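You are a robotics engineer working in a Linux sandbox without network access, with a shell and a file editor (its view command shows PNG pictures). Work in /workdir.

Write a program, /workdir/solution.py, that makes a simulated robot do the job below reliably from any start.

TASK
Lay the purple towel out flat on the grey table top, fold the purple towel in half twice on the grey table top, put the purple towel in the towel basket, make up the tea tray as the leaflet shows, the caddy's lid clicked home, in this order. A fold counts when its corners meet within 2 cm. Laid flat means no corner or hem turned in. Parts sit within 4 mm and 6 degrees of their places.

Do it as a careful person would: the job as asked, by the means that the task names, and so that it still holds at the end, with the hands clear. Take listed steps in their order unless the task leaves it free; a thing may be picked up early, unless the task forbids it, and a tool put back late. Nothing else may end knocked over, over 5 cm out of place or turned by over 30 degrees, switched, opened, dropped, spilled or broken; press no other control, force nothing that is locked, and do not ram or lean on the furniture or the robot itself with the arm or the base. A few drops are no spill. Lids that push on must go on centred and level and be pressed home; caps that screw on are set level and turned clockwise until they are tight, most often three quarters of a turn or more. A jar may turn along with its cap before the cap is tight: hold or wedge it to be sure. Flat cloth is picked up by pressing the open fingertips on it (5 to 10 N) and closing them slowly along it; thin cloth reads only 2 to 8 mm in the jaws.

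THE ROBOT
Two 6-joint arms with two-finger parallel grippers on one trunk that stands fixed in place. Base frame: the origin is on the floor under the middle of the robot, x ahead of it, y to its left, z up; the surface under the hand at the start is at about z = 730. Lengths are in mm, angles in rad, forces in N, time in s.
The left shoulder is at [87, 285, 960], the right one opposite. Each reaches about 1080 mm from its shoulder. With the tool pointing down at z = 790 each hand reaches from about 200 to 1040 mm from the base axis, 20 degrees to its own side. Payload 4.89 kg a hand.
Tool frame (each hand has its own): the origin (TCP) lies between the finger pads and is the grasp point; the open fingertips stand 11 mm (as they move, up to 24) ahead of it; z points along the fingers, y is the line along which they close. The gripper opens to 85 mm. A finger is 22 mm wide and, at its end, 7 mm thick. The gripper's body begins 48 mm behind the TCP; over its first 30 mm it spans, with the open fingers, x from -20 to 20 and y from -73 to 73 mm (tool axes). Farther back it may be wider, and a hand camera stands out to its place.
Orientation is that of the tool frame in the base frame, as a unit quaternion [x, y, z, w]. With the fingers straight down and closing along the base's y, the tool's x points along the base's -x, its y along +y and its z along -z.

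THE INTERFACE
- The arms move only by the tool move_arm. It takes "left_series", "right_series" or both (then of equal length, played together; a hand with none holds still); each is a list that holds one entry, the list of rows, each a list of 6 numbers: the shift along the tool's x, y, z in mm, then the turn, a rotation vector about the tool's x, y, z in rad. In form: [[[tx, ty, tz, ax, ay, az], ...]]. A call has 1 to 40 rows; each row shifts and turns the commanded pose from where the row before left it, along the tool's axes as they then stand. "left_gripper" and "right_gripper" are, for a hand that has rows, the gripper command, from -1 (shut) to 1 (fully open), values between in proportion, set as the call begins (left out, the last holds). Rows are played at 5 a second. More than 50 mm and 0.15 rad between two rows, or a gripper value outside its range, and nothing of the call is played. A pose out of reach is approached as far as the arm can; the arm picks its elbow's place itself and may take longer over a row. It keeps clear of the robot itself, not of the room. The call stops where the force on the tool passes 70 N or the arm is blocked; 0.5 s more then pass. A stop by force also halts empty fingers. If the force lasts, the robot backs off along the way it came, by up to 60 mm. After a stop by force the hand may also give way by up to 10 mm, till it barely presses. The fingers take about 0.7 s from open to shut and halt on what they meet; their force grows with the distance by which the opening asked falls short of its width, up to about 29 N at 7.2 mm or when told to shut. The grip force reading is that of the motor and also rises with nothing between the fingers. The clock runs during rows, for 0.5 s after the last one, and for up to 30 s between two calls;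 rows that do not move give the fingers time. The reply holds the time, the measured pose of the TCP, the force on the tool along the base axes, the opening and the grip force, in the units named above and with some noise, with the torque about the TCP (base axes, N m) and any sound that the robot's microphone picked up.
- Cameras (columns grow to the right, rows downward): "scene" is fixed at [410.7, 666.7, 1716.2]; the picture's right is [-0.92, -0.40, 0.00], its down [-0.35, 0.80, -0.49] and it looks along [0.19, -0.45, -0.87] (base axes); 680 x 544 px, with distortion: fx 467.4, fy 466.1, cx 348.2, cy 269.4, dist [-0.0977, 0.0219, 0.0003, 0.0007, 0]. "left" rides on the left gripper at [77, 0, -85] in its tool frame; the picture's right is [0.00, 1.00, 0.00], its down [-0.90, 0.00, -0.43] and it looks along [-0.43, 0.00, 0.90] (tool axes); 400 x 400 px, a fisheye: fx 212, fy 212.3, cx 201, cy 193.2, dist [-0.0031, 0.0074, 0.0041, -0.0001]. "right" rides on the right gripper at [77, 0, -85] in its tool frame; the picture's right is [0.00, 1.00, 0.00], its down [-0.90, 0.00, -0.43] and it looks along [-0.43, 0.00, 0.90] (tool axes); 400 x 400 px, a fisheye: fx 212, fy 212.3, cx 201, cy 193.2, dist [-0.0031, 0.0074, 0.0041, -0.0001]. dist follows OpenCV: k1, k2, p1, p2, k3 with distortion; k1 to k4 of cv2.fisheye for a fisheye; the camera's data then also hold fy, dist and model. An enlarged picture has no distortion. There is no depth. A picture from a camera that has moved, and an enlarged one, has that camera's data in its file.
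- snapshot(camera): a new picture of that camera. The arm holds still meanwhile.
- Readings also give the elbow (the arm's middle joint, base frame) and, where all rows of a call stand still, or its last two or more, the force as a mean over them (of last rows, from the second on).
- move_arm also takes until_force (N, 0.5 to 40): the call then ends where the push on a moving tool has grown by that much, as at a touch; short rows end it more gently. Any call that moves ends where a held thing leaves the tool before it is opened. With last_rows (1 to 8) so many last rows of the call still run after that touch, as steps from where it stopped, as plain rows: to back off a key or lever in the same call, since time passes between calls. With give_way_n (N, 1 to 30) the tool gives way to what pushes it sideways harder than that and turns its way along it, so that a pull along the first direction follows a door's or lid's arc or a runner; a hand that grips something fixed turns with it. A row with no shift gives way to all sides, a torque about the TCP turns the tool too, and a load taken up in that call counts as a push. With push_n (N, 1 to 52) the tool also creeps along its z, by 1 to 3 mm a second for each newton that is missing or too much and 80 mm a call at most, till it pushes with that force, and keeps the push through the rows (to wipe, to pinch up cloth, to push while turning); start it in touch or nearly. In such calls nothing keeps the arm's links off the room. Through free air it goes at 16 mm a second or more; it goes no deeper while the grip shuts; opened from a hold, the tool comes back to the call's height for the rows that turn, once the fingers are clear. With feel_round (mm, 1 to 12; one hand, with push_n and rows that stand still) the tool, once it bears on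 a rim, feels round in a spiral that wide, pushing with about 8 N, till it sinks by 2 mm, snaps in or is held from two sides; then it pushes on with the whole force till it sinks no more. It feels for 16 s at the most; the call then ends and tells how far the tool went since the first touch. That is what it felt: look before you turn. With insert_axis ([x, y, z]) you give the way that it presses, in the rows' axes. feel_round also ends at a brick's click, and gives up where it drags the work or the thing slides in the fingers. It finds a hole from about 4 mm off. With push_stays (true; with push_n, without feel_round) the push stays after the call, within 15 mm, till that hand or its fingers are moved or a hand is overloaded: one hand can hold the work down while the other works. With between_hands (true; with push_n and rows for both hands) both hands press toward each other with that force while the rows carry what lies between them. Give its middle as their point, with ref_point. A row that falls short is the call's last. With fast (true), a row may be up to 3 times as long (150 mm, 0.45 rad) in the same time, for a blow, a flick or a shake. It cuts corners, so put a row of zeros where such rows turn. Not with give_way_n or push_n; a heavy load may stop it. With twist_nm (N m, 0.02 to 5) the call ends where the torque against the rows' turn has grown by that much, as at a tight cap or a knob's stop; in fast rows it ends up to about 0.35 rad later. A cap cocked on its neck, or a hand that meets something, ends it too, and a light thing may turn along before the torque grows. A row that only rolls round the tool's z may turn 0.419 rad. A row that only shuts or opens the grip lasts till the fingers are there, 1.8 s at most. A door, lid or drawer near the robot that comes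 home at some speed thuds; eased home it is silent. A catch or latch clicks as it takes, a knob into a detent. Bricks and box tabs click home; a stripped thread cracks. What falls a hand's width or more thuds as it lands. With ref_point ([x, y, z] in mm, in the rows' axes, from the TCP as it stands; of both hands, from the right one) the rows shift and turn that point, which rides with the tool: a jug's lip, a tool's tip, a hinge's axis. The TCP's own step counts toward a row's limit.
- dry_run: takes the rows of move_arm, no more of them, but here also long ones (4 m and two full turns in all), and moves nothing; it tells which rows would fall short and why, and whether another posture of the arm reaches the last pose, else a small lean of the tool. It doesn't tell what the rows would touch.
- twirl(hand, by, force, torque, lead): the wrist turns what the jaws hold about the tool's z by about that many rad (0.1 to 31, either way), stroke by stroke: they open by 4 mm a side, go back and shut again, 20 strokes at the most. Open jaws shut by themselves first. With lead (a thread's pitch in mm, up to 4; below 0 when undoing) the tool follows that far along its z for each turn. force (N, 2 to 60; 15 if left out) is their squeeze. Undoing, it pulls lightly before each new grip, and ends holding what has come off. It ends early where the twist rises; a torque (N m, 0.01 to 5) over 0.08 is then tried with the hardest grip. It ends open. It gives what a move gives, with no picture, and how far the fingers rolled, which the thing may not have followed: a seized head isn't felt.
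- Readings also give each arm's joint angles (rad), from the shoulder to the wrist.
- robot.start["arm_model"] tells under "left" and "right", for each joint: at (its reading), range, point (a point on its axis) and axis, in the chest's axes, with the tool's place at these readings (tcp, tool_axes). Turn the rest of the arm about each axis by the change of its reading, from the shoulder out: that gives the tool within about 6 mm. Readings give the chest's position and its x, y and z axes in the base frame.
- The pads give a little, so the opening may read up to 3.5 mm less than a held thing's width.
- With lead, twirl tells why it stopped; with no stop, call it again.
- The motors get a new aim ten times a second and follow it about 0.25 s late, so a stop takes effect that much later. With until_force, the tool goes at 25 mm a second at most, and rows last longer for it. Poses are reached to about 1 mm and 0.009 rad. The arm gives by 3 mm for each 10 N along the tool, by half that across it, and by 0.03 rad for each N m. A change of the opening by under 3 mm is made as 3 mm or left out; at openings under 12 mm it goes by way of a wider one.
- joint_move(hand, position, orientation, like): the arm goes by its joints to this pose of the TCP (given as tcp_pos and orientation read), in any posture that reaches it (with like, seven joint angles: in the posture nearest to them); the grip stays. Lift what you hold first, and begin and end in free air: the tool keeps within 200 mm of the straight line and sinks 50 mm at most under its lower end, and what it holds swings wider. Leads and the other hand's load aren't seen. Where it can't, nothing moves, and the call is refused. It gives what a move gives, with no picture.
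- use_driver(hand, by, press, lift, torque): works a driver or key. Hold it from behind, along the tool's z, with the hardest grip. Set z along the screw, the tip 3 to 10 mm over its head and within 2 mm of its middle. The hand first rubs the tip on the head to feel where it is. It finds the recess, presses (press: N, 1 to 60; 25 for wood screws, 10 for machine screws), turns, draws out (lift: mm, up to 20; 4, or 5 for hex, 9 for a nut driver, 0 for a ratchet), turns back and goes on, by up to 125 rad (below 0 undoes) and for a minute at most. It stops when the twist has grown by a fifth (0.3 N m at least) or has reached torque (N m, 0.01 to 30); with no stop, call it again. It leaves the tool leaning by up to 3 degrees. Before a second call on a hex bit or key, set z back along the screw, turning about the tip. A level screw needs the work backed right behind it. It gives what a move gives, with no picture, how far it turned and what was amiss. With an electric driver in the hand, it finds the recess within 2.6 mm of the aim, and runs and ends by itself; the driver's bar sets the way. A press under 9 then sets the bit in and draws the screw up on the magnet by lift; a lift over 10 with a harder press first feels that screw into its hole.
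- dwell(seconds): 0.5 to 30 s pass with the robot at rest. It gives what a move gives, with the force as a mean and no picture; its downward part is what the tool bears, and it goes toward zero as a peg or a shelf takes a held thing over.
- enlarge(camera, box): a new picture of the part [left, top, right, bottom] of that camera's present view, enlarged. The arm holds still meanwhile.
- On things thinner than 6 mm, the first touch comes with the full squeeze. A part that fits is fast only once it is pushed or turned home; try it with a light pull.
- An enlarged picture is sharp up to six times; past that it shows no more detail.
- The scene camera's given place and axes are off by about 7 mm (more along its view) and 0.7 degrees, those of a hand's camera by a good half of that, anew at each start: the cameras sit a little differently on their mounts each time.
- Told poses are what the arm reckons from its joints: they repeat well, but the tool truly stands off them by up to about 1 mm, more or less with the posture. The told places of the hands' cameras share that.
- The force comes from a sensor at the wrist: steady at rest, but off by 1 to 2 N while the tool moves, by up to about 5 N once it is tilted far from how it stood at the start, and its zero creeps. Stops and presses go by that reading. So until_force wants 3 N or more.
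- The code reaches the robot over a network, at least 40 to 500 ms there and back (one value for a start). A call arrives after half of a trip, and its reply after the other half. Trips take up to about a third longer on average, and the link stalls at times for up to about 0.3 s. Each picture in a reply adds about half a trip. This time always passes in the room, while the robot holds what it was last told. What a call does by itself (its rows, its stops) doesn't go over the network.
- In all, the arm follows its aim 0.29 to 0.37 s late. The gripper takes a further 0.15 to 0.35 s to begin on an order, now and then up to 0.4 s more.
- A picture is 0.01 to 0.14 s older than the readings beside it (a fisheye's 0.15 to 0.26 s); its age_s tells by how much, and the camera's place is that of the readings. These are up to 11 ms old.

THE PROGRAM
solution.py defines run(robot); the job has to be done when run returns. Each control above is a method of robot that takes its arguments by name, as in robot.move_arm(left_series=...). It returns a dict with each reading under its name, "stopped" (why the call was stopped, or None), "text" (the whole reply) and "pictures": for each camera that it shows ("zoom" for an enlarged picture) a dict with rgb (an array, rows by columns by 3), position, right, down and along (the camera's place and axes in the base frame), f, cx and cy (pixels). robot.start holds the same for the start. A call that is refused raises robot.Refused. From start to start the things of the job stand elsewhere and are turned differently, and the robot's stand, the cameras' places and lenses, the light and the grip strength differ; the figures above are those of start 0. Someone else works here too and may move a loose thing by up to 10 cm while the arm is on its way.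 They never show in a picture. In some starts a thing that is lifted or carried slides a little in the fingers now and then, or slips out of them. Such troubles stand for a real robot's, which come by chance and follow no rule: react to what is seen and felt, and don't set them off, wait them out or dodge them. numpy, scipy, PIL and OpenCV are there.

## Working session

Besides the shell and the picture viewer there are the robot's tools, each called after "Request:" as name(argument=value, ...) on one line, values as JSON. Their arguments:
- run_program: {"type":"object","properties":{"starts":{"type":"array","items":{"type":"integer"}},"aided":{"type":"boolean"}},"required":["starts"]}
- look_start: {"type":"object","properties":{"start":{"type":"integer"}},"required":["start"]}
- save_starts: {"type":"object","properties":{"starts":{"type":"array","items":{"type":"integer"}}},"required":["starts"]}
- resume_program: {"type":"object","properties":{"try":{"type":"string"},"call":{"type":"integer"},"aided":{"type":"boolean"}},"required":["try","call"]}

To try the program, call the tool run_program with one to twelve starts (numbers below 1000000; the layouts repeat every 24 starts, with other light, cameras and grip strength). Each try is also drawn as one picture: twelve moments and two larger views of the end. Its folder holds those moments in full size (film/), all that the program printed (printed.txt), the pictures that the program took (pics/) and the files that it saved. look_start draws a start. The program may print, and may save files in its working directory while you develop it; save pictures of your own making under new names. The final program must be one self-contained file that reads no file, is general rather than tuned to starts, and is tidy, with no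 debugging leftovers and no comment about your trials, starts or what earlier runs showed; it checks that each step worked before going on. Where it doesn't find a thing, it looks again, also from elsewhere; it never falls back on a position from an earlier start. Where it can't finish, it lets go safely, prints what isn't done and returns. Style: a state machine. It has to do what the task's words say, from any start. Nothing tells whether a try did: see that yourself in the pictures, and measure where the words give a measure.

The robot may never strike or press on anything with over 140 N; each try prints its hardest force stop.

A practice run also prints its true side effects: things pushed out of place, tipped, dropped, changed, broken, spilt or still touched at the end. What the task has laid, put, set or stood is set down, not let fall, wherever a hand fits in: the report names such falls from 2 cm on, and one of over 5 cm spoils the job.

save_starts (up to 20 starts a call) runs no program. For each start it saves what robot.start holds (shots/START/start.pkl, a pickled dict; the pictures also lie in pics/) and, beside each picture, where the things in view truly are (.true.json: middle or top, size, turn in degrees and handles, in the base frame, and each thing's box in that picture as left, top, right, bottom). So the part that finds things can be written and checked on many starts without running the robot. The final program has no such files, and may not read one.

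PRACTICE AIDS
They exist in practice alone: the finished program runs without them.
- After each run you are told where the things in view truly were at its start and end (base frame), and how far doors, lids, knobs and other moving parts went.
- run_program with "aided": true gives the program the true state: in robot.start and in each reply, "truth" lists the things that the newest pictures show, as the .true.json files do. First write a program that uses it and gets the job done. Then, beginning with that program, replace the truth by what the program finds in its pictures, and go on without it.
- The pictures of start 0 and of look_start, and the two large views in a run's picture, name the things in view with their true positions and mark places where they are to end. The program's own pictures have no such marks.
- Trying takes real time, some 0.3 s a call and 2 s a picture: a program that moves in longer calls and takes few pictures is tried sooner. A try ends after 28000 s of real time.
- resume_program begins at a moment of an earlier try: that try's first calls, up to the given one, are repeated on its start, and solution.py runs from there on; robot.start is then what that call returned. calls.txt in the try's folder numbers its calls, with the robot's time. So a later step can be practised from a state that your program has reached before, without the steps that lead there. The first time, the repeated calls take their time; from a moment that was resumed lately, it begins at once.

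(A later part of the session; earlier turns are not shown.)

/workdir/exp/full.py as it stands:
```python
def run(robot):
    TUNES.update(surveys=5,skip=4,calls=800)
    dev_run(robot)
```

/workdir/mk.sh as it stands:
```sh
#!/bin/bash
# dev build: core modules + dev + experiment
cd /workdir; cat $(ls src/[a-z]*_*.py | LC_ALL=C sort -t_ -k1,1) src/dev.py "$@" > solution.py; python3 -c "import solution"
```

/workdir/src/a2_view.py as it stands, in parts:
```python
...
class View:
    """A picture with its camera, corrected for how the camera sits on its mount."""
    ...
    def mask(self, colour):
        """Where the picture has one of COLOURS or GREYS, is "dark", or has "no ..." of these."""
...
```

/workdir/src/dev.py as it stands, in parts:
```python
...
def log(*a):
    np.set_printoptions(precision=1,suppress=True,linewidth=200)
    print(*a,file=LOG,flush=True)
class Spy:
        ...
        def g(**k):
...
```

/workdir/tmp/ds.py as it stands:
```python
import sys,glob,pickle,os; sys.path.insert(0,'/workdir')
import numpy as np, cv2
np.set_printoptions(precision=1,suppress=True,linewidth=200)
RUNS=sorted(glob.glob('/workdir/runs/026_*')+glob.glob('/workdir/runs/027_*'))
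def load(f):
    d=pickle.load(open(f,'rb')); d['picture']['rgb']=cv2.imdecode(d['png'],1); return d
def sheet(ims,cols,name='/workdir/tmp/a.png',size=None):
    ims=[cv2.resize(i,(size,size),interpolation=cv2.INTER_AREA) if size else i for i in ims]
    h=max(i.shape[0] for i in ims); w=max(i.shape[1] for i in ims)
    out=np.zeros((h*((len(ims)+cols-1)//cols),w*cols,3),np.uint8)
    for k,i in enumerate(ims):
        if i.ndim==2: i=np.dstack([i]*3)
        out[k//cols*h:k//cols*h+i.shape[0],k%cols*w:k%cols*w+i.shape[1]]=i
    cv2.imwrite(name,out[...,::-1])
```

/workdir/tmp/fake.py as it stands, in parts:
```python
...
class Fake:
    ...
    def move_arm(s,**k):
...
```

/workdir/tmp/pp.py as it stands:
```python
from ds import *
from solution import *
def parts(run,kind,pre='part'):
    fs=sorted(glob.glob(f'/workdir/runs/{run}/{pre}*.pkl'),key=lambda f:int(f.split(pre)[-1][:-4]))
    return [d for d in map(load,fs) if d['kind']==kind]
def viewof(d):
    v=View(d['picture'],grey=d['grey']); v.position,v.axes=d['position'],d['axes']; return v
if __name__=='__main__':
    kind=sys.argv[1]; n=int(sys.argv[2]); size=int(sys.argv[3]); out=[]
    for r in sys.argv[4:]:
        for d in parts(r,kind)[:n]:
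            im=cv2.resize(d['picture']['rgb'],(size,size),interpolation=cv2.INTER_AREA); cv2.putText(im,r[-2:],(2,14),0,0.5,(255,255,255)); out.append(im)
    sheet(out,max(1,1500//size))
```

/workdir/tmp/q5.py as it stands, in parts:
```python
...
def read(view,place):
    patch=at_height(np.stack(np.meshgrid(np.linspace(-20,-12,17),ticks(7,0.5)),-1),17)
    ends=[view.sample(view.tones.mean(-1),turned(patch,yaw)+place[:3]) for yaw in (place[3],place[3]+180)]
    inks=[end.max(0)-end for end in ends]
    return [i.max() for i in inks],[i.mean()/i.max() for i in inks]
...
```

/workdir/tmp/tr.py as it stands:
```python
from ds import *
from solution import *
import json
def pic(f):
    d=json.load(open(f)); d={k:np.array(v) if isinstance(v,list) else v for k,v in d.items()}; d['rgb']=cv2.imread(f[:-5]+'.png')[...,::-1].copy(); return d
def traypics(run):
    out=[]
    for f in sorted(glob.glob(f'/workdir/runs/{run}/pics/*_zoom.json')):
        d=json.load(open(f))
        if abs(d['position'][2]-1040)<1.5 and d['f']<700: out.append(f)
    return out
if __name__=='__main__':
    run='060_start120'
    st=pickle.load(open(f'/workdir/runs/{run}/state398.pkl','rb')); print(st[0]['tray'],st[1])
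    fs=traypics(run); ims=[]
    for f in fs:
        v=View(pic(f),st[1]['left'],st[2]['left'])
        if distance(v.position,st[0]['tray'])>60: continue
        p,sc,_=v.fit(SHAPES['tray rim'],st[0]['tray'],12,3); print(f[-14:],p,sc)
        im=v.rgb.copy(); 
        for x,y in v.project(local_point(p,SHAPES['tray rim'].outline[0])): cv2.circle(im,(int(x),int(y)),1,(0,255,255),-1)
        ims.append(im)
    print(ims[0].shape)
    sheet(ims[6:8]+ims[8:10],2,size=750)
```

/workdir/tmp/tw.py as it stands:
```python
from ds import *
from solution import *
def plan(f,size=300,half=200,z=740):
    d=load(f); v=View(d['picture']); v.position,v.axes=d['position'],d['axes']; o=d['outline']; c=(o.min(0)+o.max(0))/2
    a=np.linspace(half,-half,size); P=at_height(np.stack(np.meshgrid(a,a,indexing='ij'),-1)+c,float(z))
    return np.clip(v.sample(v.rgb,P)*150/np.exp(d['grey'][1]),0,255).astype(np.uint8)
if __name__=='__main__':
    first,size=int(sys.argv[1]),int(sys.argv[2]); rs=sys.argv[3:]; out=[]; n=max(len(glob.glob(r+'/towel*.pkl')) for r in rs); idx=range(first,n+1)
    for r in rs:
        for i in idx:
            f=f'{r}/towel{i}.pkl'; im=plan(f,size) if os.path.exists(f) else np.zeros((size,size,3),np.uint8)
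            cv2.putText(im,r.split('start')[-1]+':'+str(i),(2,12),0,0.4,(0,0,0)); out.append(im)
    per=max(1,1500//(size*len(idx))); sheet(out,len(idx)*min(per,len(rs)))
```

```bash
cd /workdir && python3 - <<'E'
import glob,re
for f in sorted(glob.glob('runs/0[3-6]*/log.txt')):
    L=open(f).read().split('\n'); last=''
    for i,l in enumerate(L):
        if re.match(r'  \* (park|seat|relay) ',l): last=l
        if l.startswith('=== ') and not l.startswith(('=== assemble','=== make_room','=== return')): last=l
        if l.startswith('   #') and 'left the tool' in l or 'has slid' in l:
            m=re.match(r'  \* (\w+ [a-z ]+)\[.*?\] (\w+) \[(.*?)\]',last)
            way=next((x for x in L[max(0,i-4):i][::-1] if '* way' in x),'')
            print(f[5:-8], (m.group(1),m.group(3).split()[4]) if m else last[:22], re.sub(r' j-?\d+.*stopped in',' ',l)[3:105], way[8:50])
E
```

```text
031_start300 ('park cup ', '0.') #60 166.1 l [855.9, 12.6, 866.3, -14.9, 0.2, 0.1] F[-0.5, -0.7, -0.2] w3.9 g2.2  row 2 (left hand): th 
033_start948 ('park cup ', '15.') #78 190.7 r [902.5, -127.0, 818.6, 15.2, 15.0, -0.3] F[-1.0, 0.1, -0.7] w0.0 g22.9  row 1 (right hand) 
036_start49 ('relay teapot ', '0.') #275 603.7 l [944.1, 314.2, 896.0, 42.3, 0.2, 0.2] F[0.1, 0.7, -1.4] w0.0 g20.7  row 1 (left hand): th 
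040_start52 ('park cup ', '0.') #64 159.0 l [753.7, 163.4, 864.7, -43.6, -0.3, 0.2] F[-0.4, 0.4, -0.1] w0.0 g8.7  row 1 (left hand): t 
040_start52 ('park cup ', '15.') #119 306.1 l [960.0, 115.3, 818.7, -14.8, 15.1, 0.1] F[0.7, 0.8, -0.8] w2.4 g1.2  row 1 (left hand): t 
040_start52 ('park cup ', '15.') #174 455.2 l [958.8, 112.6, 812.0, -15.3, 14.9, 0.2] F[0.2, -0.9, -0.1] w0.0 g0.0  row 3 (left hand):  
040_start55 ('park sweet ', '35.') #124 275.4 l [696.8, 227.1, 843.8, 0.1, 35.0, -0.0] F[-1.1, -2.3, -2.5] w0.0 g26.7  row 15 (left hand) 
040_start56 === spread call 117 re #124 268.6 l [837.9, 108.8, 793.1, -31.5, -0.1, 0.2] F[0.2, 0.8, -0.3] w0.0 g24.2  row 3 (left hand):  
040_start56 === spread call 117 re #124 268.6 r [724.5, -79.4, 796.6, -22.1, 0.1, 0.1] F[0.3, -0.1, 0.7] w6.6 g22.4  row 3 (left hand): t 
043_start49  #248 562.1 r [546.7, -25.5, 810.2, 15.2, -0.0, -0.2] F[-0.1, 0.1, -0.2] w85.2 g0.2  row 2 (right hand) 
048_start78 === spread call 148 re #156 326.3 l [662.3, 52.5, 1119.3, 0.2, 0.3, -0.1] F[-0.5, -1.4, 0.2] w0.0 g23.2  row 13 (left hand):  
048_start78 === spread call 148 re #156 326.3 r [664.1, -162.8, 1119.9, -0.2, -0.0, 0.3] F[-0.7, 0.0, 0.2] w6.1 g9.0  row 13 (left hand): 
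048_start81 ('relay sweet ', '0.') #539 1163.8 l [564.8, 508.8, 770.1, -48.0, -0.0, -0.3] F[0.1, -1.2, 1.9] w22.1 g42.3  row 4 (left hand 
048_start81 ('relay sweet ', '0.') #572 1242.1 l [569.3, 502.2, 770.0, -15.1, -0.1, -0.0] F[-0.8, -0.1, 0.8] w24.8 g34.2  row 3 (left han 
048_start82 === spread call 122 re #130 290.6 l [720.3, 197.1, 1058.2, -3.8, -0.5, -0.0] F[0.3, 0.2, -0.5] w4.8 g23.0  row 11 (right hand 
048_start82 === spread call 122 re #130 290.6 r [702.4, -20.8, 1059.0, -4.9, 0.2, 0.2] F[0.6, 0.2, -0.1] w0.0 g18.6  row 11 (right hand): 
048_start84 ('seat inner lid ', '0.') #471 925.5 r [605.7, -119.3, 782.6, 15.2, -0.2, 0.3] F[-0.1, -0.4, 0.3] w0.0 g27.0  row 11 (right hand [20, 20, 20, 20, 20, 20, 20, 20, 20, 20, 2
048_start84 ('seat outer lid ', '0.') #527 1048.6 r [627.5, 44.5, 783.1, 50.4, 0.3, -0.3] F[-0.1, -0.4, 0.8] w2.3 g0.0  row 28 (right hand): [20, 20, 20, 20, 20, 20, 20, 20, 20, 20, 2
048_start85 === spread call 179 re #187 432.3 l [525.1, 169.5, 1114.3, 1.0, 0.1, 0.2] F[-0.3, -0.5, -0.8] w0.0 g21.6  row 12 (left hand): 
048_start85 === spread call 179 re #187 432.3 r [524.3, -79.2, 1114.3, -1.0, 0.3, 0.3] F[0.0, 0.0, -0.2] w3.7 g26.6  row 12 (left hand):  
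048_start85 ('seat outer lid ', '0.') #360 789.1 r [753.4, -387.2, 806.1, -7.3, -0.1, 0.2] F[-1.8, -0.1, 0.5] w0.0 g4.4  row 7 (right hand): [20, 20, 20, 32, 43, 43, 43, 43, 43, 33, 2
048_start85 ('seat sweet ', '0.') #461 994.4 l [602.7, 550.9, 782.0, 21.9, 0.0, 0.2] F[0.1, 0.1, 0.2] w0.0 g21.5  row 20 (left hand): th [20, 20, 20, 20, 20, 20, 20, 20, 20, 20, 2
048_start87 ('park strainer ', '0.') #114 285.2 l [879.7, 84.9, 802.5, -10.0, 0.1, -0.1] F[-0.7, 0.5, 0.4] w23.7 g2.0  row 6 (left hand): t [20, 20, 20, 20, 20, 20, 27, 49, 60]
048_start87 ('park inner lid ', '0.') #207 476.5 l [766.2, 263.0, 835.1, -5.0, 0.1, 0.0] F[-0.5, -0.4, -0.1] w0.0 g24.2  row 27 (left hand): [20, 20, 43, 60, 71, 73, 73, 73, 73, 73, 7
048_start90 === spread call 151 re #158 329.6 l [473.3, 133.8, 791.4, 35.3, 0.1, -0.0] F[0.2, 0.2, 0.4] w0.0 g20.3  row 3 (left hand): th 
048_start90 === spread call 151 re #158 329.6 r [478.9, -143.5, 790.9, -41.7, 0.4, 0.0] F[-0.3, -0.5, 0.3] w4.9 g24.9  row 3 (left hand): 
048_start91 ('seat cup ', '0.') #457 994.2 l [843.0, 351.2, 804.2, 10.8, -0.3, 0.1] F[-0.8, 1.6, -0.6] w4.0 g16.6  row 7 (left hand):  [20, 20, 35, 35, 23, 20, 20, 20, 20, 20, 2
050_start104 ('seat caddy ', '0.') #342 635.6 l [693.1, -5.9, 851.4, -20.9, 0.0, 0.0] F[-0.4, -0.8, -0.4] w0.0 g3.7  row 8 (left hand): t [20, 41, 61, 72, 73, 73, 73, 73, 73, 73, 7
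050_start119 ('seat cup ', '0.') #1007 1755.2 l [655.2, 312.0, 885.9, -25.5, -0.0, -0.4] F[-0.5, -0.2, -0.6] w0.0 g10.2  row 6 (left ha [22, 41, 60, 78, 97, 104, 104]
050_start119 ('park cup ', '0.') #1290 2242.8 l [629.0, 364.3, 818.4, -29.9, 0.1, 1.0] F[0.0, 0.1, 1.7] w0.0 g21.1  row 2 (left hand):  
050_start119 ('park cup ', '0.') #1399 2437.1 l [666.6, 296.6, 889.1, -24.2, -0.2, -0.2] F[0.0, 0.2, -0.5] w12.1 g1.7  row 6 (left hand [92, 104, 104, 104, 104, 96, 78, 61, 45, 3
050_start97 === recover call 306 r #307 623.5 r [560.7, -308.5, 783.9, -4.0, 0.2, 0.0] F[-0.6, 0.8, -0.3] w44.1 g1.8  row 40 (right hand) 
060_start121 ('park teapot lid ', '15.') #122 309.8 l [727.9, 430.5, 810.8, 9.9, 15.0, -0.0] F[-0.7, -0.5, -0.1] w0.0 g33.4  row 27 (left hand) [53, 64, 64, 64, 54, 43, 21, 20, 20, 20, 2
060_start122 ('seat teapot lid ', '0.') #220 488.2 l [656.0, 216.1, 847.3, -6.5, 0.3, -0.4] F[-0.1, 0.6, -0.3] w0.0 g19.6  row 16 (left hand): [20, 20, 20, 20, 20, 20, 20, 29, 35, 35, 3
060_start124 ('park teapot lid ', '0.') #713 1324.4 l [735.3, 312.3, 838.9, 1.7, 0.2, -0.2] F[-0.4, -0.5, -0.7] w0.0 g21.4  row 7 (left hand): [85, 85, 85, 85, 76, 67, 47, 35, 35, 35, 2
060_start125 ('seat sweet ', '0.') #461 1024.6 l [844.7, 426.4, 781.9, 77.3, -0.3, 0.1] F[-0.2, 0.0, -1.2] w0.0 g24.9  row 20 (left hand) [20, 20, 20, 20, 20, 20, 20, 20, 20, 20, 2
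060_start125 ('seat sweet ', '0.') #493 1094.6 l [873.8, 378.6, 783.4, 67.4, 0.2, -0.1] F[-0.5, 0.3, -1.4] w0.0 g22.9  row 2 (left hand): 
060_start127 ('park cup ', '45.') #90 199.8 l [955.3, -97.5, 809.6, -30.0, 45.2, 0.0] F[-0.2, 0.7, 1.3] w44.9 g0.9  row 2 (left hand): t 
060_start127 === spread call 159 re #170 403.6 l [786.5, 90.5, 780.5, -36.5, -0.7, -0.1] F[-0.1, 0.1, 0.6] w0.0 g18.6  row 15 (left hand): 
060_start127 === spread call 159 re #170 403.6 r [786.1, -156.6, 782.6, 36.8, -0.2, 0.2] F[-0.5, -0.4, -1.4] w4.4 g22.8  row 15 (left hand 
060_start127 === spread call 237 re #244 578.3 l [709.2, 74.4, 794.5, -26.3, -0.2, 0.2] F[-0.5, -0.2, 0.7] w0.0 g18.8  row 4 (left hand):  
060_start127 === spread call 237 re #244 578.3 r [782.2, -145.7, 793.7, 68.0, -0.0, 0.2] F[-0.3, -0.6, -1.2] w4.4 g22.8  row 4 (left hand) 
060_start142 ('seat caddy ', '0.')  TROUBLE assemble the caddy has slid in the fingers  
060_start143 ('park cup ', '15.') #75 178.0 l [886.4, 133.0, 858.7, -7.2, 15.4, -0.2] F[0.1, -2.2, -1.0] w0.5 g2.2  row 8 (left hand): t [20, 23, 46, 56, 64, 69, 73, 73, 73, 68, 6
```

```bash
cd /workdir && grep -v "^   #" runs/060_start122/log.txt | tail -32 | cut -c1-170; cd tmp; python3 - <<'E'
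from pp import *
out=[]
for f in sorted(glob.glob('/workdir/runs/0[4-6]*/fail*.pkl'))[-40:]:
    d=load(f); im=cv2.resize(d['picture']['rgb'],(190,190),interpolation=cv2.INTER_AREA); cv2.putText(im,f.split('/')[-2][1:3]+'_'+f.split('/')[-2][9:]+' '+d['kind'],(2,12),0,0.4,(255,255,0)); out.append(im)
sheet(out,8)
E
python3 - <<'E'
import json,glob
for s in (127,143,122):
    print(open(f'/workdir/runs/060_start{s}/printed.txt').read()[-1:], glob.glob(f'/workdir/runs/060_start{s}/*.json'), glob.glob(f'/workdir/runs/060_start{s}/film/*')[-3:])
E
```

```text
=== recover call 247 real 748
=== survey call 247 real 748
  * leaflet 0.6 [963.8 -71.  730.   -4. ]
  * trays [np.float32(0.53)] baskets [np.float32(0.5), np.float32(0.46), np.float32(0.39), np.float32(0.31), np.float32(0.28), np.float32(0.25)]
  * missing []
=== return_tray call 268 real 790
=== assemble call 270 real 802
  * park teapot lid [681.7 184.5 730.    0. ] left [681.8 184.5 774.7   0.  -15.    0. ] [759. 168. 730. 350.]
saved fail 11
  * TROUBLE assemble the teapot lid is not where it was 
=== recover call 272 real 806
=== survey call 272 real 806
  * leaflet 0.61 [963.8 -71.  730.   -4. ]
  * trays [np.float32(0.53)] baskets [np.float32(0.51), np.float32(0.45), np.float32(0.38), np.float32(0.32), np.float32(0.25)]
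  * missing []
=== return_tray call 293 real 851
=== assemble call 295 real 862
  * park teapot lid [679.5 183.2 730.    0. ] left [679.6 183.3 774.7  15.  -15.    0. ] [759. 168. 730. 340.]
saved fail 12
  * TROUBLE assemble the teapot lid is not where it was 
=== recover call 297 real 866
=== survey call 297 real 866
  * leaflet 0.61 [963.8 -71.  730.   -4. ]
  * trays [np.float32(0.54)] baskets [np.float32(0.5), np.float32(0.45), np.float32(0.39), np.float32(0.33), np.float32(0.25), np.float32(0.25)]
  * missing []
=== return_tray call 318 real 910
=== assemble call 320 real 919
  * park teapot lid [681.7 184.5 730.    0. ] left [681.8 184.5 774.7   0.  -15.    0. ] [759. 168. 730. 350.]
saved fail 13
  * TROUBLE assemble the teapot lid is not where it was 
=== recover call 322 real 921
real 923.9152731895447

 [] ['/workdir/runs/060_start127/film/02_64s.png', '/workdir/runs/060_start127/film/00_0s.png', '/workdir/runs/060_start127/film/01_25s.png']

 [] ['/workdir/runs/060_start143/film/01_26s.png', '/workdir/runs/060_start143/film/09_487s.png', '/workdir/runs/060_start143/film/07_304s.png']

 [] ['/workdir/runs/060_start122/film/08_394s.png', '/workdir/runs/060_start122/film/10_606s.png', '/workdir/runs/060_start122/film/02_55s.png']
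```

View /workdir/tmp/a.png

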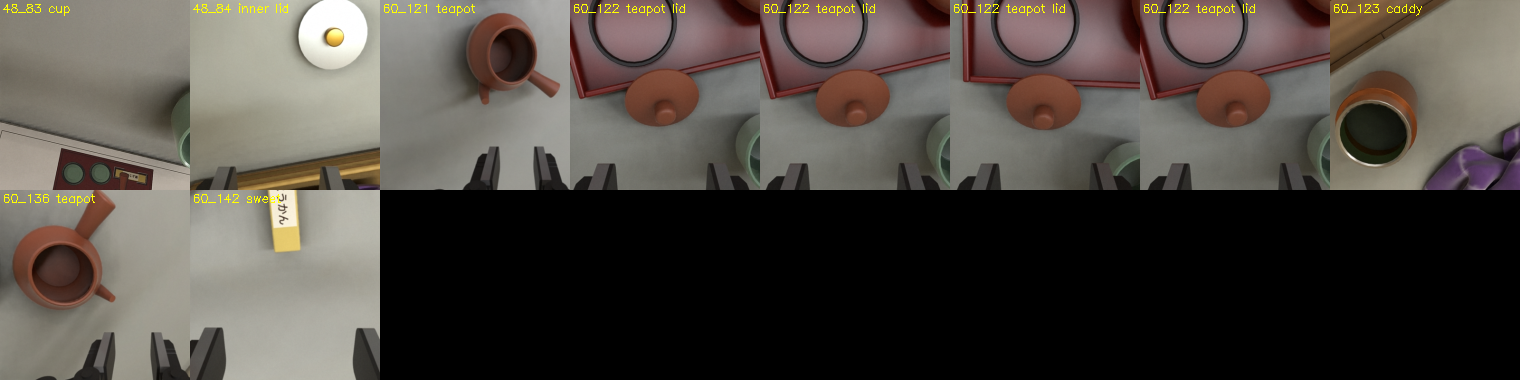

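```bash
cd /workdir && python3 - <<'E'
import glob,re
for f in sorted(glob.glob('runs/0[3-6]*/log.txt')):
    L=open(f).read().split('\n'); last=''
    for i,l in enumerate(L):
        if re.match(r'  \* (park|seat|relay) ',l): last=l
        if l.startswith('=== ') and not l.startswith(('=== assemble','=== make_room','=== return')): last=l
        if l.startswith('   #') and 'left the tool' in l:
            m=re.match(r'  \* (\w+ [a-z ]+)\[.*?\] (\w+) \[(.*?)\]',last)
            if not m: continue
            z=float(l.split('[')[1].split(',')[2])-float(m.group(3).split()[2])
            miss=next((x for x in L[i:] if '* missing' in x),'')
            kind=m.group(1).split(' ',1)[1].strip()
            nxt=next((x for x in L[i:] if re.match(r'  \* (park|seat|relay) '+kind+r' \[',x)),'')
            print(f[5:-8],m.group(1),'lean',m.group(3).split()[4],'h',round(z),l.split('[')[1][:12],miss[4:],nxt[4:50], re.findall(r'heard[^\']*',l))
E
```

```text
031_start300 park cup  lean 0. h 81 855.9, 12.6,   []
033_start948 park cup  lean 15. h 32 902.5, -127.  park cup [ 900.1 -125.   730.     0. ] right [ []
036_start49 relay teapot  lean 0. h 116 944.1, 314.2 missing ['teapot']  []
040_start52 park cup  lean 0. h 80 753.7, 163.4 missing ['cup'] park cup [956.2 115.2 730.    0. ] left [957.3 []
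040_start52 park cup  lean 15. h 32 960.0, 115.3 missing ['cup'] park cup [956.6 113.8 730.    0. ] left [957.7 []
040_start52 park cup  lean 15. h 25 958.8, 112.6 missing ['cup'] park cup [957.7 113.9 730.    0. ] left [958.8 []
040_start55 park sweet  lean 35. h 79 696.8, 227.1 missing []  []
048_start81 relay sweet  lean 0. h 0 564.8, 508.8 missing [] relay sweet [568.2 502.2 738.  130.4] left [56 []
048_start81 relay sweet  lean 0. h 0 569.3, 502.2 missing ['sweet']  []
048_start84 seat inner lid  lean 0. h 20 605.7, -119. missing [] seat inner lid [ 591.9 -186.3  730.     0. ] r []
048_start84 seat outer lid  lean 0. h 20 627.5, 44.5, missing [] seat outer lid [622.3 -26.2 730.    0. ] left  []
048_start85 seat outer lid  lean 0. h 42 753.4, -387. missing [] seat outer lid [ 726.  -444.9  730.     0. ] r []
048_start85 seat sweet  lean 0. h 20 602.7, 550.9 missing [] seat sweet [ 590.4  563.   730.  -174.9] left  []
048_start87 park strainer  lean 0. h 21 879.7, 84.9, missing [] park strainer [863.7  60.6 730.    0. ] left [ []
048_start87 park inner lid  lean 0. h 72 766.2, 263.0 missing [] park inner lid [748.7 184.3 730.    0. ] left  []
048_start91 seat cup  lean 0. h 19 843.0, 351.2 missing ['cup'] seat cup [616.7 297.5 730.    0. ] left [616.7 []
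050_start104 seat caddy  lean 0. h 73 693.1, -5.9, missing [] relay caddy [673.  -63.9 730.    0. ] right [6 []
050_start119 seat cup  lean 0. h 101 655.2, 312.0 missing [] seat cup [630.3 268.9 730.    0. ] left [630.3 []
050_start119 park cup  lean 0. h 26 629.0, 364.3 missing [] park cup [617.8 344.7 738.    0. ] left [617.8 []
050_start119 park cup  lean 0. h 96 666.6, 296.6 missing ['cup']  []
060_start121 park teapot lid  lean 15. h 36 727.9, 430.5 missing [] park teapot lid [716.8 388.7 738.    0. ] left []
060_start122 seat teapot lid  lean 0. h 75 656.0, 216.1 missing [] park teapot lid [681.7 184.5 730.    0. ] left []
060_start124 park teapot lid  lean 0. h 3 735.3, 312.3 missing ['teapot lid', 'sweet']  []
060_start125 seat sweet  lean 0. h 19 844.7, 426.4 missing [] seat sweet [ 863.8  358.8  730.  -112.5] left  []
060_start125 seat sweet  lean 0. h 21 873.8, 378.6 missing [] seat sweet [ 864.6  358.   730.  -112.8] left  []
060_start127 park cup  lean 45. h 22 955.3, -97.5 missing ['cup']  []
060_start143 park cup  lean 15. h 72 886.4, 133.0 missing ['cup']  []
```

```bash
cd /workdir/tmp && cat > ly.py <<'E'
from tr import *
def greenest(run,lo,n=3,colour='green'):
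    out=[]
    for f in sorted(glob.glob(f'/workdir/runs/{run}/pics/*_zoom.json'))[lo:lo+40]:
        v=View(pic(f)); m=v.mask(colour).astype(np.uint8)
        k,lab,st,c=cv2.connectedComponentsWithStats(m)
        for i in range(1,k):
            if 600<st[i,4]<6000 and 40<min(c[i]) and max(c[i])<360:
                x,y=c[i].astype(int); out.append(cv2.resize(v.rgb[y-40:y+40,x-40:x+40],(150,150),interpolation=cv2.INTER_CUBIC)); cv2.putText(out[-1],run[-3:]+f[-14:-10],(2,12),0,0.4,(0,0,0))
    return out
if __name__=='__main__':
    sheet(greenest('060_start127',40)[:10]+greenest('060_start143',34)[:20],10)
E
python3 ly.py; grep -o '"celadon cup"[^}]*}' ../shots/0/pics/000_scene.true.json | head -2; python3 -c "
import json;print([t for t in json.load(open('/workdir/shots/0/pics/000_scene.true.json'))][:3])" | cut -c1-900
```

```text
"celadon cup", "centre": [875.0, 202.0, 758.0], "size": [56.0, 53.0, 56.0], "yaw": 117.0, "tilt": 0, "foot_top_z": [730.0, 786.0], "box": [234, 224, 260, 252]}
"celadon cup", "centre": [608.0, 270.0, 758.0], "size": [56.0, 53.0, 56.0], "yaw": -65.0, "tilt": 0, "foot_top_z": [730.0, 786.0], "box": [323, 286, 348, 315]}
['time_s', 'things']
```

View /workdir/tmp/a.png

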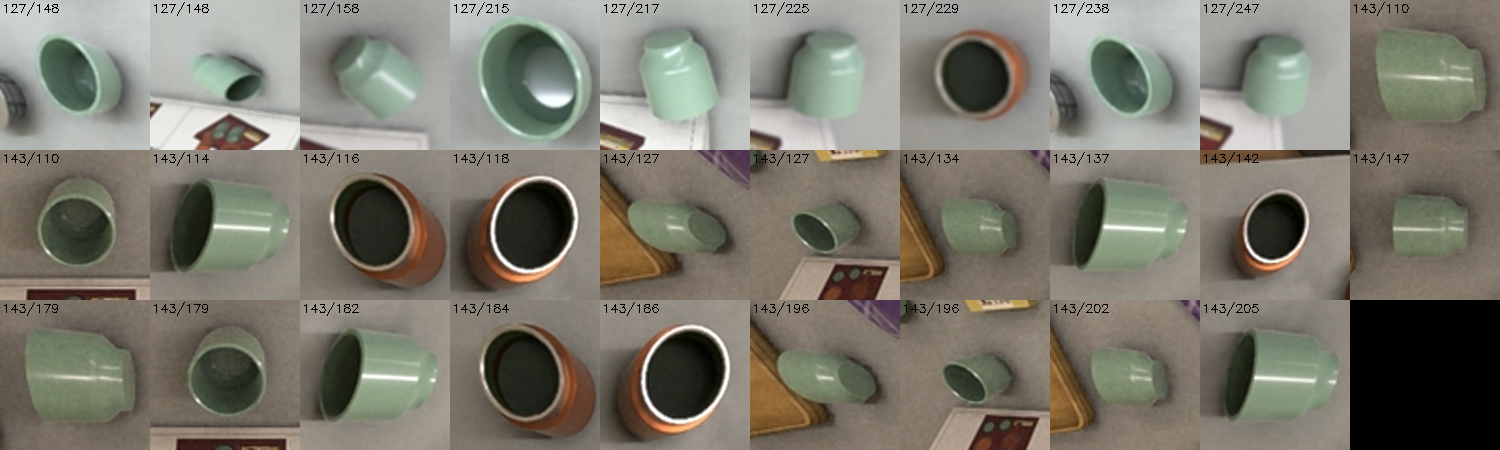

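```bash
cd /workdir/tmp && ls ../runs/060_start{123,124,136,127}/towel*.pkl | sed 's/.*start//' | tr '\n' ' '; python3 - <<'E'
from tw import *
out=[]
for r,ii in (('123',(4,5)),('124',(3,4)),('136',(4,5)),('127',(6,7))):
    fs=sorted(glob.glob(f'/workdir/runs/060_start{r}/towel*.pkl'),key=lambda f:int(f.split('towel')[-1][:-4]))
    for f in fs[-4:-2]:
        im=plan(f,390,215); cv2.putText(im,f[-14:],(2,12),0,0.4,(0,0,0)); out.append(im)
sheet(out,4)
E
for s in 120 121 122 123 124 125 127 128 136 141 142 143; do echo "== $s"; grep -E "pinched|TOWEL folds 0|tidy\? 0" ../runs/060_start$s/log.txt | sed -n 2,5p | cut -c1-190; done
```

```text
123/towel1.pkl 123/towel3.pkl 123/towel4.pkl 123/towel5.pkl 123/towel6.pkl 123/towel7.pkl 123/towel8.pkl 124/towel1.pkl 124/towel2.pkl 124/towel3.pkl 124/towel4.pkl 124/towel5.pkl 124/towel6.pkl 127/towel1.pkl 127/towel2.pkl 127/towel3.pkl 127/towel4.pkl 127/towel5.pkl 127/towel6.pkl 127/towel7.pkl 127/towel8.pkl 127/towel9.pkl 136/towel1.pkl 136/towel2.pkl 136/towel3.pkl 136/towel4.pkl 136/towel5.pkl 136/towel6.pkl 136/towel7.pkl == 120
  * pinched [4.5, 5.2]
  * tidy? 0 [[457.0, 358.0], [443.0, 38.0], [759.0, 29.0], [774.0, 345.0]] [319.9 316.6 316.5 317.2] [-1.7 -4.  -5.8 -6.2] 1.0 0.15
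TOWEL folds 0 ok spread 441 [[461, 357, 733], [449, 40, 733], [763, 35, 733], [772, 340, 734]] 1.0 740.0
== 121
  * pinched [4.4, 3.6]
  * tidy? 0 [[514.0, 222.0], [503.0, -94.0], [818.0, -99.0], [826.0, 208.0]] [316.8 315.  307.1 312.4] [-2.  -3.4 -3.9 -5.1] 1.0 0.16
TOWEL folds 0 ok spread 441 [[514, 222, 733], [505, -94, 733], [820, -95, 733], [824, 205, 735]] 0.99 740.0
== 122
  * pinched [6.4, 6.7]
  * tidy? 0 [[454.0, 49.0], [463.0, -269.0], [763.0, -262.0], [772.0, 42.0]] [318.1 300.1 303.1 318.1] [-2.1 -3.  -4.2 -3. ] 1.0 0.21
TOWEL folds 0 ok spread 435 [[456, 48, 733], [466, -270, 733], [757, -266, 733], [774, 37, 736]] 0.96 753.0
== 123
  * pinched [6.0, 7.2]
  * tidy? 0 [[564.0, 213.0], [562.0, -105.0], [866.0, -104.0], [879.0, 192.0]] [317.9 304.2 296.6 315.9] [-1.1 -3.9 -2.  -6. ] 1.0 0.25
TOWEL folds 0 BAD spread 437 [[565, 212, 733], [566, -105, 733], [861, -110, 738], [878, 188, 735]] 0.96 751.0
  * pinched [4.0, 4.8]
== 124
  * pinched [6.5, 6.8]
  * tidy? 0 [[560.0, 160.0], [548.0, -157.0], [844.0, -149.0], [878.0, 134.0]] [316.9 296.6 284.7 318.5] [-1.3 -3.3  0.8 -3.4] 1.02 0.25
TOWEL folds 0 BAD spread 436 [[561, 159, 733], [551, -158, 733], [852, -142, 733], [877, 131, 735]] 0.93 755.0
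  * pinched [4.0, 4.3]
== 125
  * pinched [4.5, 6.7]
  * tidy? 0 [[502.0, 334.0], [513.0, 16.0], [820.0, 26.0], [820.0, 331.0]] [318.2 307.7 304.5 318. ] [-2.1 -3.4 -1.5 -3. ] 0.99 0.22
TOWEL folds 0 ok spread 438 [[505, 332, 733], [518, 14, 733], [814, 22, 750], [821, 329, 734]] 0.96 754.0
== 127
  * pinched [3.1, 4.8]
  * tidy? 0 [[514.0, 57.0], [530.0, -266.0], [826.0, -182.0], [732.0, 118.0]] [323.5 307.7 314.4 226.4] [-6.6 -3.2 -9.7 -2.3] 0.99 0.34
TOWEL folds 0 BAD spread 431 [[514, 29, 640], [534, -266, 733], [819, -179, 733], [732, 117, 733]] 0.86 744.0
  * pinched [0.0, 4.8]
== 128
  * pinched [4.4, 4.4]
  * tidy? 0 [[551.0, 123.0], [529.0, -195.0], [847.0, -215.0], [866.0, 99.0]] [319.3 318.  314.9 316.2] [-1.4 -3.3 -6.1 -8.4] 1.0 0.16
TOWEL folds 0 ok spread 444 [[553, 123, 733], [534, -194, 733], [846, -211, 733], [863, 95, 733]] 1.0 741.0
== 136
  * pinched [4.4, 5.2]
  * tidy? 0 [[563.0, 226.0], [547.0, -91.0], [856.0, -95.0], [877.0, 201.0]] [317.9 308.8 297.  315.4] [-1.6 -2.8 -4.2 -6.3] 1.02 0.2
TOWEL folds 0 BAD spread 436 [[562, 225, 733], [548, -93, 733], [855, -90, 733], [873, 198, 733]] 0.97 754.0
  * pinched [4.0, 4.4]
== 141
  * pinched [4.9, 8.7]
TOWEL folds 0 BAD spread 424 [[515, 210, 733], [534, -107, 733], [820, -85, 733], [830, 184, 737]] 0.89 764.0
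  * pinched [4.2, 4.2]
  * tidy? 0 [[544.0, 220.0], [519.0, -92.0], [795.0, -98.0], [849.0, 177.0]] [313.7 276.5 280.4 308.2] [-3.2 -2.8 -2.4 -2.4] 0.97 0.45
== 142
  * pinched [4.3, 4.7]
  * tidy? 0 [[564.0, 229.0], [558.0, -88.0], [874.0, -92.0], [877.0, 222.0]] [316.7 316.3 313.7 313.5] [-1.1 -3.1 -7.3 -5.5] 1.0 0.15
TOWEL folds 0 ok spread 441 [[562, 229, 733], [558, -88, 733], [869, -87, 734], [874, 219, 734]] 1.0 740.0
== 143
```

View /workdir/tmp/a.png

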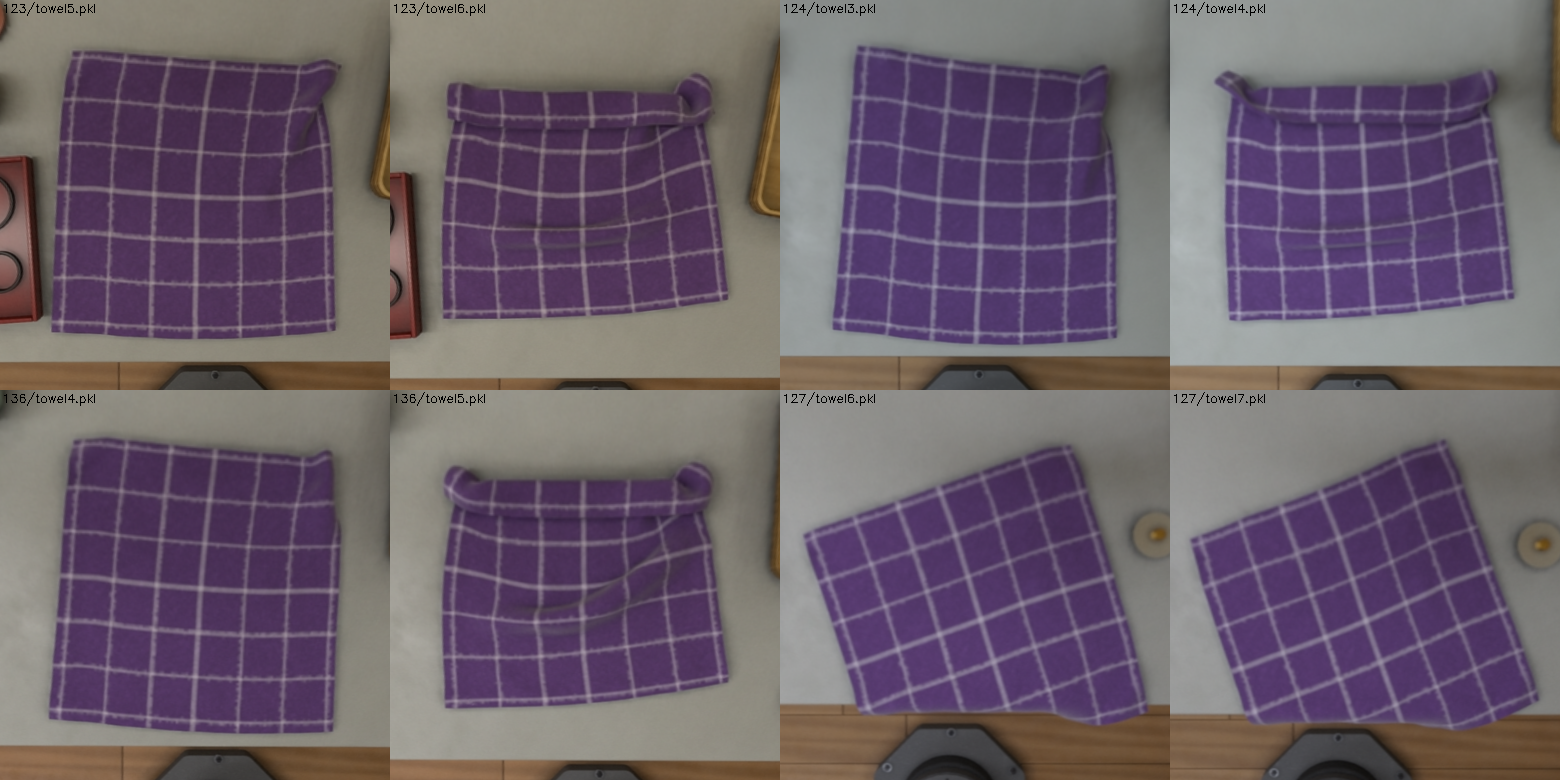

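```bash
cd /workdir && sed -n '/=== spread call 159/,/#171 /p' runs/060_start127/log.txt | grep -v " r \[" | cut -c1-150; sed -n '/=== spread call 237/,/#245 /p' runs/060_start127/log.txt | cut -c1-150; sed -n '/=== spread call 2[6-9]/,/SKIP/p' runs/060_start127/log.txt | grep -E "pinched|push_n" | tail -5 | cut -c1-150
```

```text
=== spread call 159 real 460
   #160 375.4 l [832.7, 63.7, 825.6, -38.4, -0.1, -0.1] F[0.0, 0.0, 1.4] w45.9 g0.0 j-23   
   #161 376.8 l [832.1, 63.9, 772.2, -38.4, -0.1, -0.1] F[0.4, 0.0, 1.0] w45.9 g0.1 j-23   
   #162 379.1 l [832.3, 64.2, 760.2, -38.4, -0.1, -0.1] F[0.3, 0.1, 1.0] w45.9 g0.1 j-23 {'push_n': 7}  
   #163 381.6 l [832.2, 64.2, 757.8, -38.4, -0.0, -0.3] F[-0.6, 0.5, 7.2] w25.2 g0.3 j-23 {'push_n': 7}  
   #164 383.7 l [832.6, 63.8, 758.2, -38.4, 0.2, -0.2] F[-0.6, 0.3, 6.5] w10.9 g1.4 j-23 {'push_n': 7}  
   #165 389.8 l [832.6, 63.7, 758.1, -38.4, 0.3, -0.0] F[-0.5, 0.4, 6.6] w4.1 g4.8 j-23 {'push_n': 7}  
   #166 391.5 l [832.4, 63.8, 794.5, -38.4, 0.2, -0.2] F[0.2, 0.1, 0.0] w3.1 g3.0 j-23   
  * pinched [3.1, 4.8]
   #167 395.0 l [731.7, 83.5, 1117.7, 0.1, -0.3, 0.2] F[-0.1, -0.2, 0.5] w2.7 g2.1 j17   
   #168 396.5 l [731.6, 100.8, 1117.0, 0.1, -0.3, 0.1] F[-0.1, -0.1, 0.9] w2.7 g2.6 j15 {'until_force': 5}  
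   #169 399.8 l [494.9, 88.9, 948.6, 0.1, -0.3, 0.2] F[0.2, -0.4, 0.9] w3.1 g2.8 j23   
   #170 403.6 l [786.5, 90.5, 780.5, -36.5, -0.7, -0.1] F[-0.1, 0.1, 0.6] w0.0 g18.6 j-22  stopped in row 15 (left hand): the held thing left the tool
  * TROUBLE spread stopped in row 15 (left hand): the held thing left the tool; the commanded pose is now the measured one 
=== recover call 170 real 536
   #171 404.6 l [786.4, 90.5, 780.6, -36.4, -0.6, -0.1] F[-0.5, -0.1, 0.5] w0.0 g19.0 j-22   
=== spread call 237 real 727
   #238 567.1 l [703.4, 88.7, 825.1, -26.5, -0.4, 0.0] F[-0.2, -0.5, 1.2] w45.9 g0.0 j-10   
   #238 567.1 r [787.7, -160.7, 826.5, 67.8, 0.1, 0.1] F[0.0, -0.3, -0.4] w46.2 g0.1 j-58   
   #239 568.5 l [703.5, 89.0, 771.3, -26.5, -0.4, 0.0] F[-0.2, 0.1, 1.5] w45.9 g0.0 j-10   
   #239 568.5 r [787.8, -160.8, 772.4, 67.8, 0.0, 0.0] F[-0.2, -0.9, -0.1] w46.2 g0.1 j-58   
   #240 570.8 l [703.7, 88.8, 762.3, -26.5, -0.2, -0.1] F[-0.2, 0.1, 1.6] w45.9 g0.1 j-10 {'push_n': 7}  
   #240 570.8 r [788.0, -160.6, 755.0, 67.8, -0.1, -0.1] F[-1.5, -1.0, 7.2] w46.9 g0.7 j-58 {'push_n': 7}  
   #241 572.7 l [706.0, 82.3, 758.3, -26.5, -0.2, 0.1] F[-0.2, 0.5, 3.7] w24.8 g0.7 j-10 {'push_n': 7}  
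   #241 572.7 r [786.6, -154.5, 757.4, 67.8, -0.1, -0.2] F[-0.2, -2.5, 8.8] w25.2 g1.8 j-58 {'push_n': 7}  
   #242 574.9 l [706.9, 78.2, 758.1, -26.5, -0.1, 0.2] F[-1.0, 1.1, 7.5] w12.2 g1.6 j-9 {'push_n': 7}  
   #242 574.9 r [785.1, -150.3, 757.9, 67.8, 0.2, -0.3] F[-0.5, -3.4, 7.6] w11.9 g1.8 j-57 {'push_n': 7}  
   #243 577.0 l [708.5, 74.4, 757.9, -26.3, -0.1, 0.3] F[-1.3, 2.4, 7.8] w4.1 g2.6 j-9 {'push_n': 7}  
   #243 577.0 r [783.0, -145.6, 757.9, 68.0, -0.1, -0.1] F[-0.4, -3.1, 6.0] w4.4 g23.0 j-57 {'push_n': 7}  
   #244 578.3 l [709.2, 74.4, 794.5, -26.3, -0.2, 0.2] F[-0.5, -0.2, 0.7] w0.0 g18.8 j-9  stopped in row 4 (left hand): the held thing left the tool; 
   #244 578.3 r [782.2, -145.7, 793.7, 68.0, -0.0, 0.2] F[-0.3, -0.6, -1.2] w4.4 g22.8 j-57  stopped in row 4 (left hand): the held thing left the too
  * TROUBLE spread stopped in row 4 (left hand): the held thing left the tool; the commanded pose is now the measured one 
=== recover call 244 real 751
   #245 579.2 l [709.2, 74.3, 794.6, -26.3, -0.2, 0.2] F[-0.2, 0.0, 0.9] w0.0 g18.4 j-9   
```

```bash
cd /workdir && python3 - <<'E'
import glob,re
rows=[]
for f in sorted(glob.glob('runs/0[4-6]*/log.txt')):
    L=open(f).read().split('\n'); st=''; seq={}
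    def flush():
        for h,s in seq.items():
            if s and st.startswith(('spread','fold','stow')): rows.append((f[5:-8],st,h,s))
    for l in L:
        if l.startswith('=== '): flush(); st=l[4:].split(' real')[0]; seq={}
        m=re.match(r'   #\d+ \S+ (\w) \[(.*?)\] F\S+ \S+ \S+ w(\S+) g(\S+)',l)
        if m and float(m.group(3))<10.5: seq.setdefault(m.group(1),[]).append((float(m.group(3)),float(m.group(4)),'L' if 'left the tool' in l else ''))
    flush()
print(len(rows))
n=0
for r in rows:
    s=r[3]
    if len(s)>1 and (s[-1][1]<12 or s[-1][0]<1 or s[-2][1]<12 and len(s)>3): n+=1; print(r[0],r[1],r[2],' '.join(f'{w}/{g:.0f}{x}' for w,g,x in s))
print(n)
for r in rows[-14:]: print(r[0],r[1],r[2],' '.join(f'{w}/{g:.0f}{x}' for w,g,x in r[3]))
E
```

```text
300
040_start48 fold_first call 160 l 6.7/3 6.7/3
040_start48 fold_first call 160 r 6.5/4 6.0/4
040_start48 fold_second call 172 r 8.9/11 8.4/10 7.7/8
040_start48 fold_second call 172 l 7.2/14 6.7/12
040_start48 stow call 218 r 3.6/5 3.6/5 3.6/5 3.6/5
040_start50 spread call 116 r 7.6/15 7.1/14 6.4/12 6.4/12 6.4/12 6.4/12
040_start50 fold_first call 132 r 4.8/9 3.9/6
040_start50 fold_second call 144 r 8.5/11 7.6/9 7.6/9
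040_start50 spread call 192 l 2.8/12 2.8/12 2.8/12 2.8/12 2.8/12 2.3/12
040_start50 fold_second call 300 l 7.6/11 7.1/10
040_start51 spread call 270 l 4.3/7 4.3/7 4.3/7 4.3/7 4.3/7 4.3/7
040_start51 spread call 286 r 6.8/9 5.9/7 5.1/5 5.1/4 5.1/4 5.1/4
040_start51 spread call 302 r 6.8/13 6.8/12 5.9/10 5.9/10 5.9/10 5.9/10
040_start51 spread call 350 r 7.6/13 7.3/12 6.5/10 6.5/10 6.5/9 6.8/10
040_start52 spread call 302 r 6.7/13 6.7/12 6.5/11 6.5/12 6.0/12 6.0/11
040_start52 spread call 362 r 7.9/14 7.7/12 7.7/12 7.7/12 7.7/12 7.7/12
040_start52 spread call 394 r 4.3/6 3.6/4 3.6/4 3.6/3 3.6/3 3.6/4
040_start53 fold_second call 167 l 8.0/12 7.6/11
040_start56 spread call 117 l 3.8/4 0.0/24L
040_start56 fold_second call 185 l 7.3/11 6.6/9
040_start64 fold_first call 167 l 6.0/6 6.0/5
040_start64 fold_first call 167 r 5.2/9 4.1/6
048_start78 spread call 148 l 4.0/4 1.6/28 0.0/23L
048_start78 spread call 148 r 6.7/12 6.7/11 6.1/9L
048_start81 fold_first call 147 l 7.6/11 7.6/12
048_start81 fold_first call 147 r 6.3/7 6.1/4
048_start82 spread call 122 r 2.5/23 2.5/23 0.0/19L
048_start82 spread call 184 l 6.8/13 6.8/12 6.5/12 6.5/11 6.5/12
048_start83 spread call 152 l 5.7/4 5.7/3 5.7/4 5.7/3 5.7/3 6.1/4 6.1/4
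048_start83 fold_second call 184 l 7.6/11 6.7/9
048_start84 spread call 133 r 7.2/12 6.7/10 6.4/10 6.7/10 6.7/10 6.7/10 6.7/10
048_start85 spread call 160 r 4.7/8 4.3/9 4.0/7 4.0/7 4.0/7 4.3/7 4.3/8
048_start85 spread call 179 l 7.8/18 6.5/15 0.0/22L
048_start86 fold_first call 181 l 6.5/4 6.5/4
048_start87 spread call 255 l 7.5/4 7.5/4 7.5/3 8.1/5 7.5/3 7.2/4 7.2/2
048_start89 fold_first call 149 r 7.3/4 6.8/3
048_start89 fold_second call 161 l 8.1/11 6.8/8
048_start90 spread call 151 l 2.3/3 0.0/20L
048_start91 spread call 254 l 10.4/2 4.0/8 3.6/5 3.2/4 3.2/5 3.2/5 3.2/5
048_start91 spread call 254 r 10.1/1 3.6/10 3.6/9 3.2/9 3.2/9 3.2/8 3.2/9
048_start92 fold_second call 169 l 7.6/13 7.1/10
060_start120 fold_second call 156 l 7.5/8 7.2/6
060_start122 spread call 100 r 7.2/14 6.7/13 6.4/12 6.7/12 6.7/12 6.4/12
060_start125 fold_second call 178 r 8.7/10 8.1/8 7.6/7
060_start125 fold_second call 178 l 8.4/8 7.6/5
060_start127 spread call 159 l 4.1/5 3.1/3 2.7/2 2.7/3 3.1/3 0.0/19L
060_start127 spread call 224 l 0.0/19 0.0/18 0.0/18
060_start127 spread call 237 l 4.1/3 0.0/19L
060_start127 spread call 314 l 0.0/19 0.0/19 0.0/19
060_start128 fold_second call 134 l 7.2/8 6.8/5
060_start141 fold_first call 171 r 6.1/4 5.7/4
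060_start142 fold_second call 180 r 8.2/12 7.4/9 7.4/8
52
060_start141 spread call 153 l 5.3/21 5.3/22 3.4/31 3.4/31 3.4/31 3.0/31
060_start141 spread call 153 r 3.4/31 3.4/31 3.4/30 3.4/31 3.4/31 3.4/30
060_start141 fold_first call 171 l 4.6/30 4.6/31
060_start141 fold_first call 171 r 6.1/4 5.7/4
060_start141 fold_second call 183 r 7.2/26 6.5/26 6.5/25
060_start141 fold_second call 183 l 6.5/26 6.5/25
060_start141 stow call 211 r 10.3/27
060_start142 spread call 146 l 4.3/43 4.3/43 4.3/43 4.3/43 4.3/42 4.3/42
060_start142 spread call 146 r 4.7/13 4.7/13 4.3/12 4.7/12 4.3/12 4.3/12
060_start142 fold_first call 164 l 6.2/13 4.3/43 4.3/43 4.3/42 4.3/43 3.9/43
060_start142 fold_first call 164 r 3.1/43 3.1/43 3.1/43 3.1/42 3.1/42 3.1/43
060_start142 fold_second call 180 r 8.2/12 7.4/9 7.4/8
060_start142 fold_second call 180 l 5.9/33 5.9/32
060_start142 stow call 209 r 9.8/38 9.4/37 9.4/37
```

```bash
cd /workdir && cat > exp/g1.py <<'E'
CALL0=165
def run(robot):
    Z=[[[0.]*6]*4]
    def g(label,**k):
        r=robot.move_arm(left_series=Z,**k); log(label,r['clock'],r['left_grip_width'],r['left_grip_force'],r['left_tcp_pos'],r['left_contact_force'],r['stopped']); print(label,r['left_grip_width'],r['left_grip_force'])
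    g('hold'); g('again',left_gripper=-1); g('again',left_gripper=-1)
    r=robot.move_arm(left_series=[[[0.]*6]],left_gripper=-1); print('one row',r['left_grip_width'],r['left_grip_force'],r['clock'])
    g('-.99',left_gripper=-0.99); g('shut',left_gripper=-1)
    g('-.92',left_gripper=-0.92); g('shut',left_gripper=-1)
    g('-.75',left_gripper=-0.75); g('shut',left_gripper=-1)
E
./mk.sh exp/g1.py
```

```text
(no output)
```

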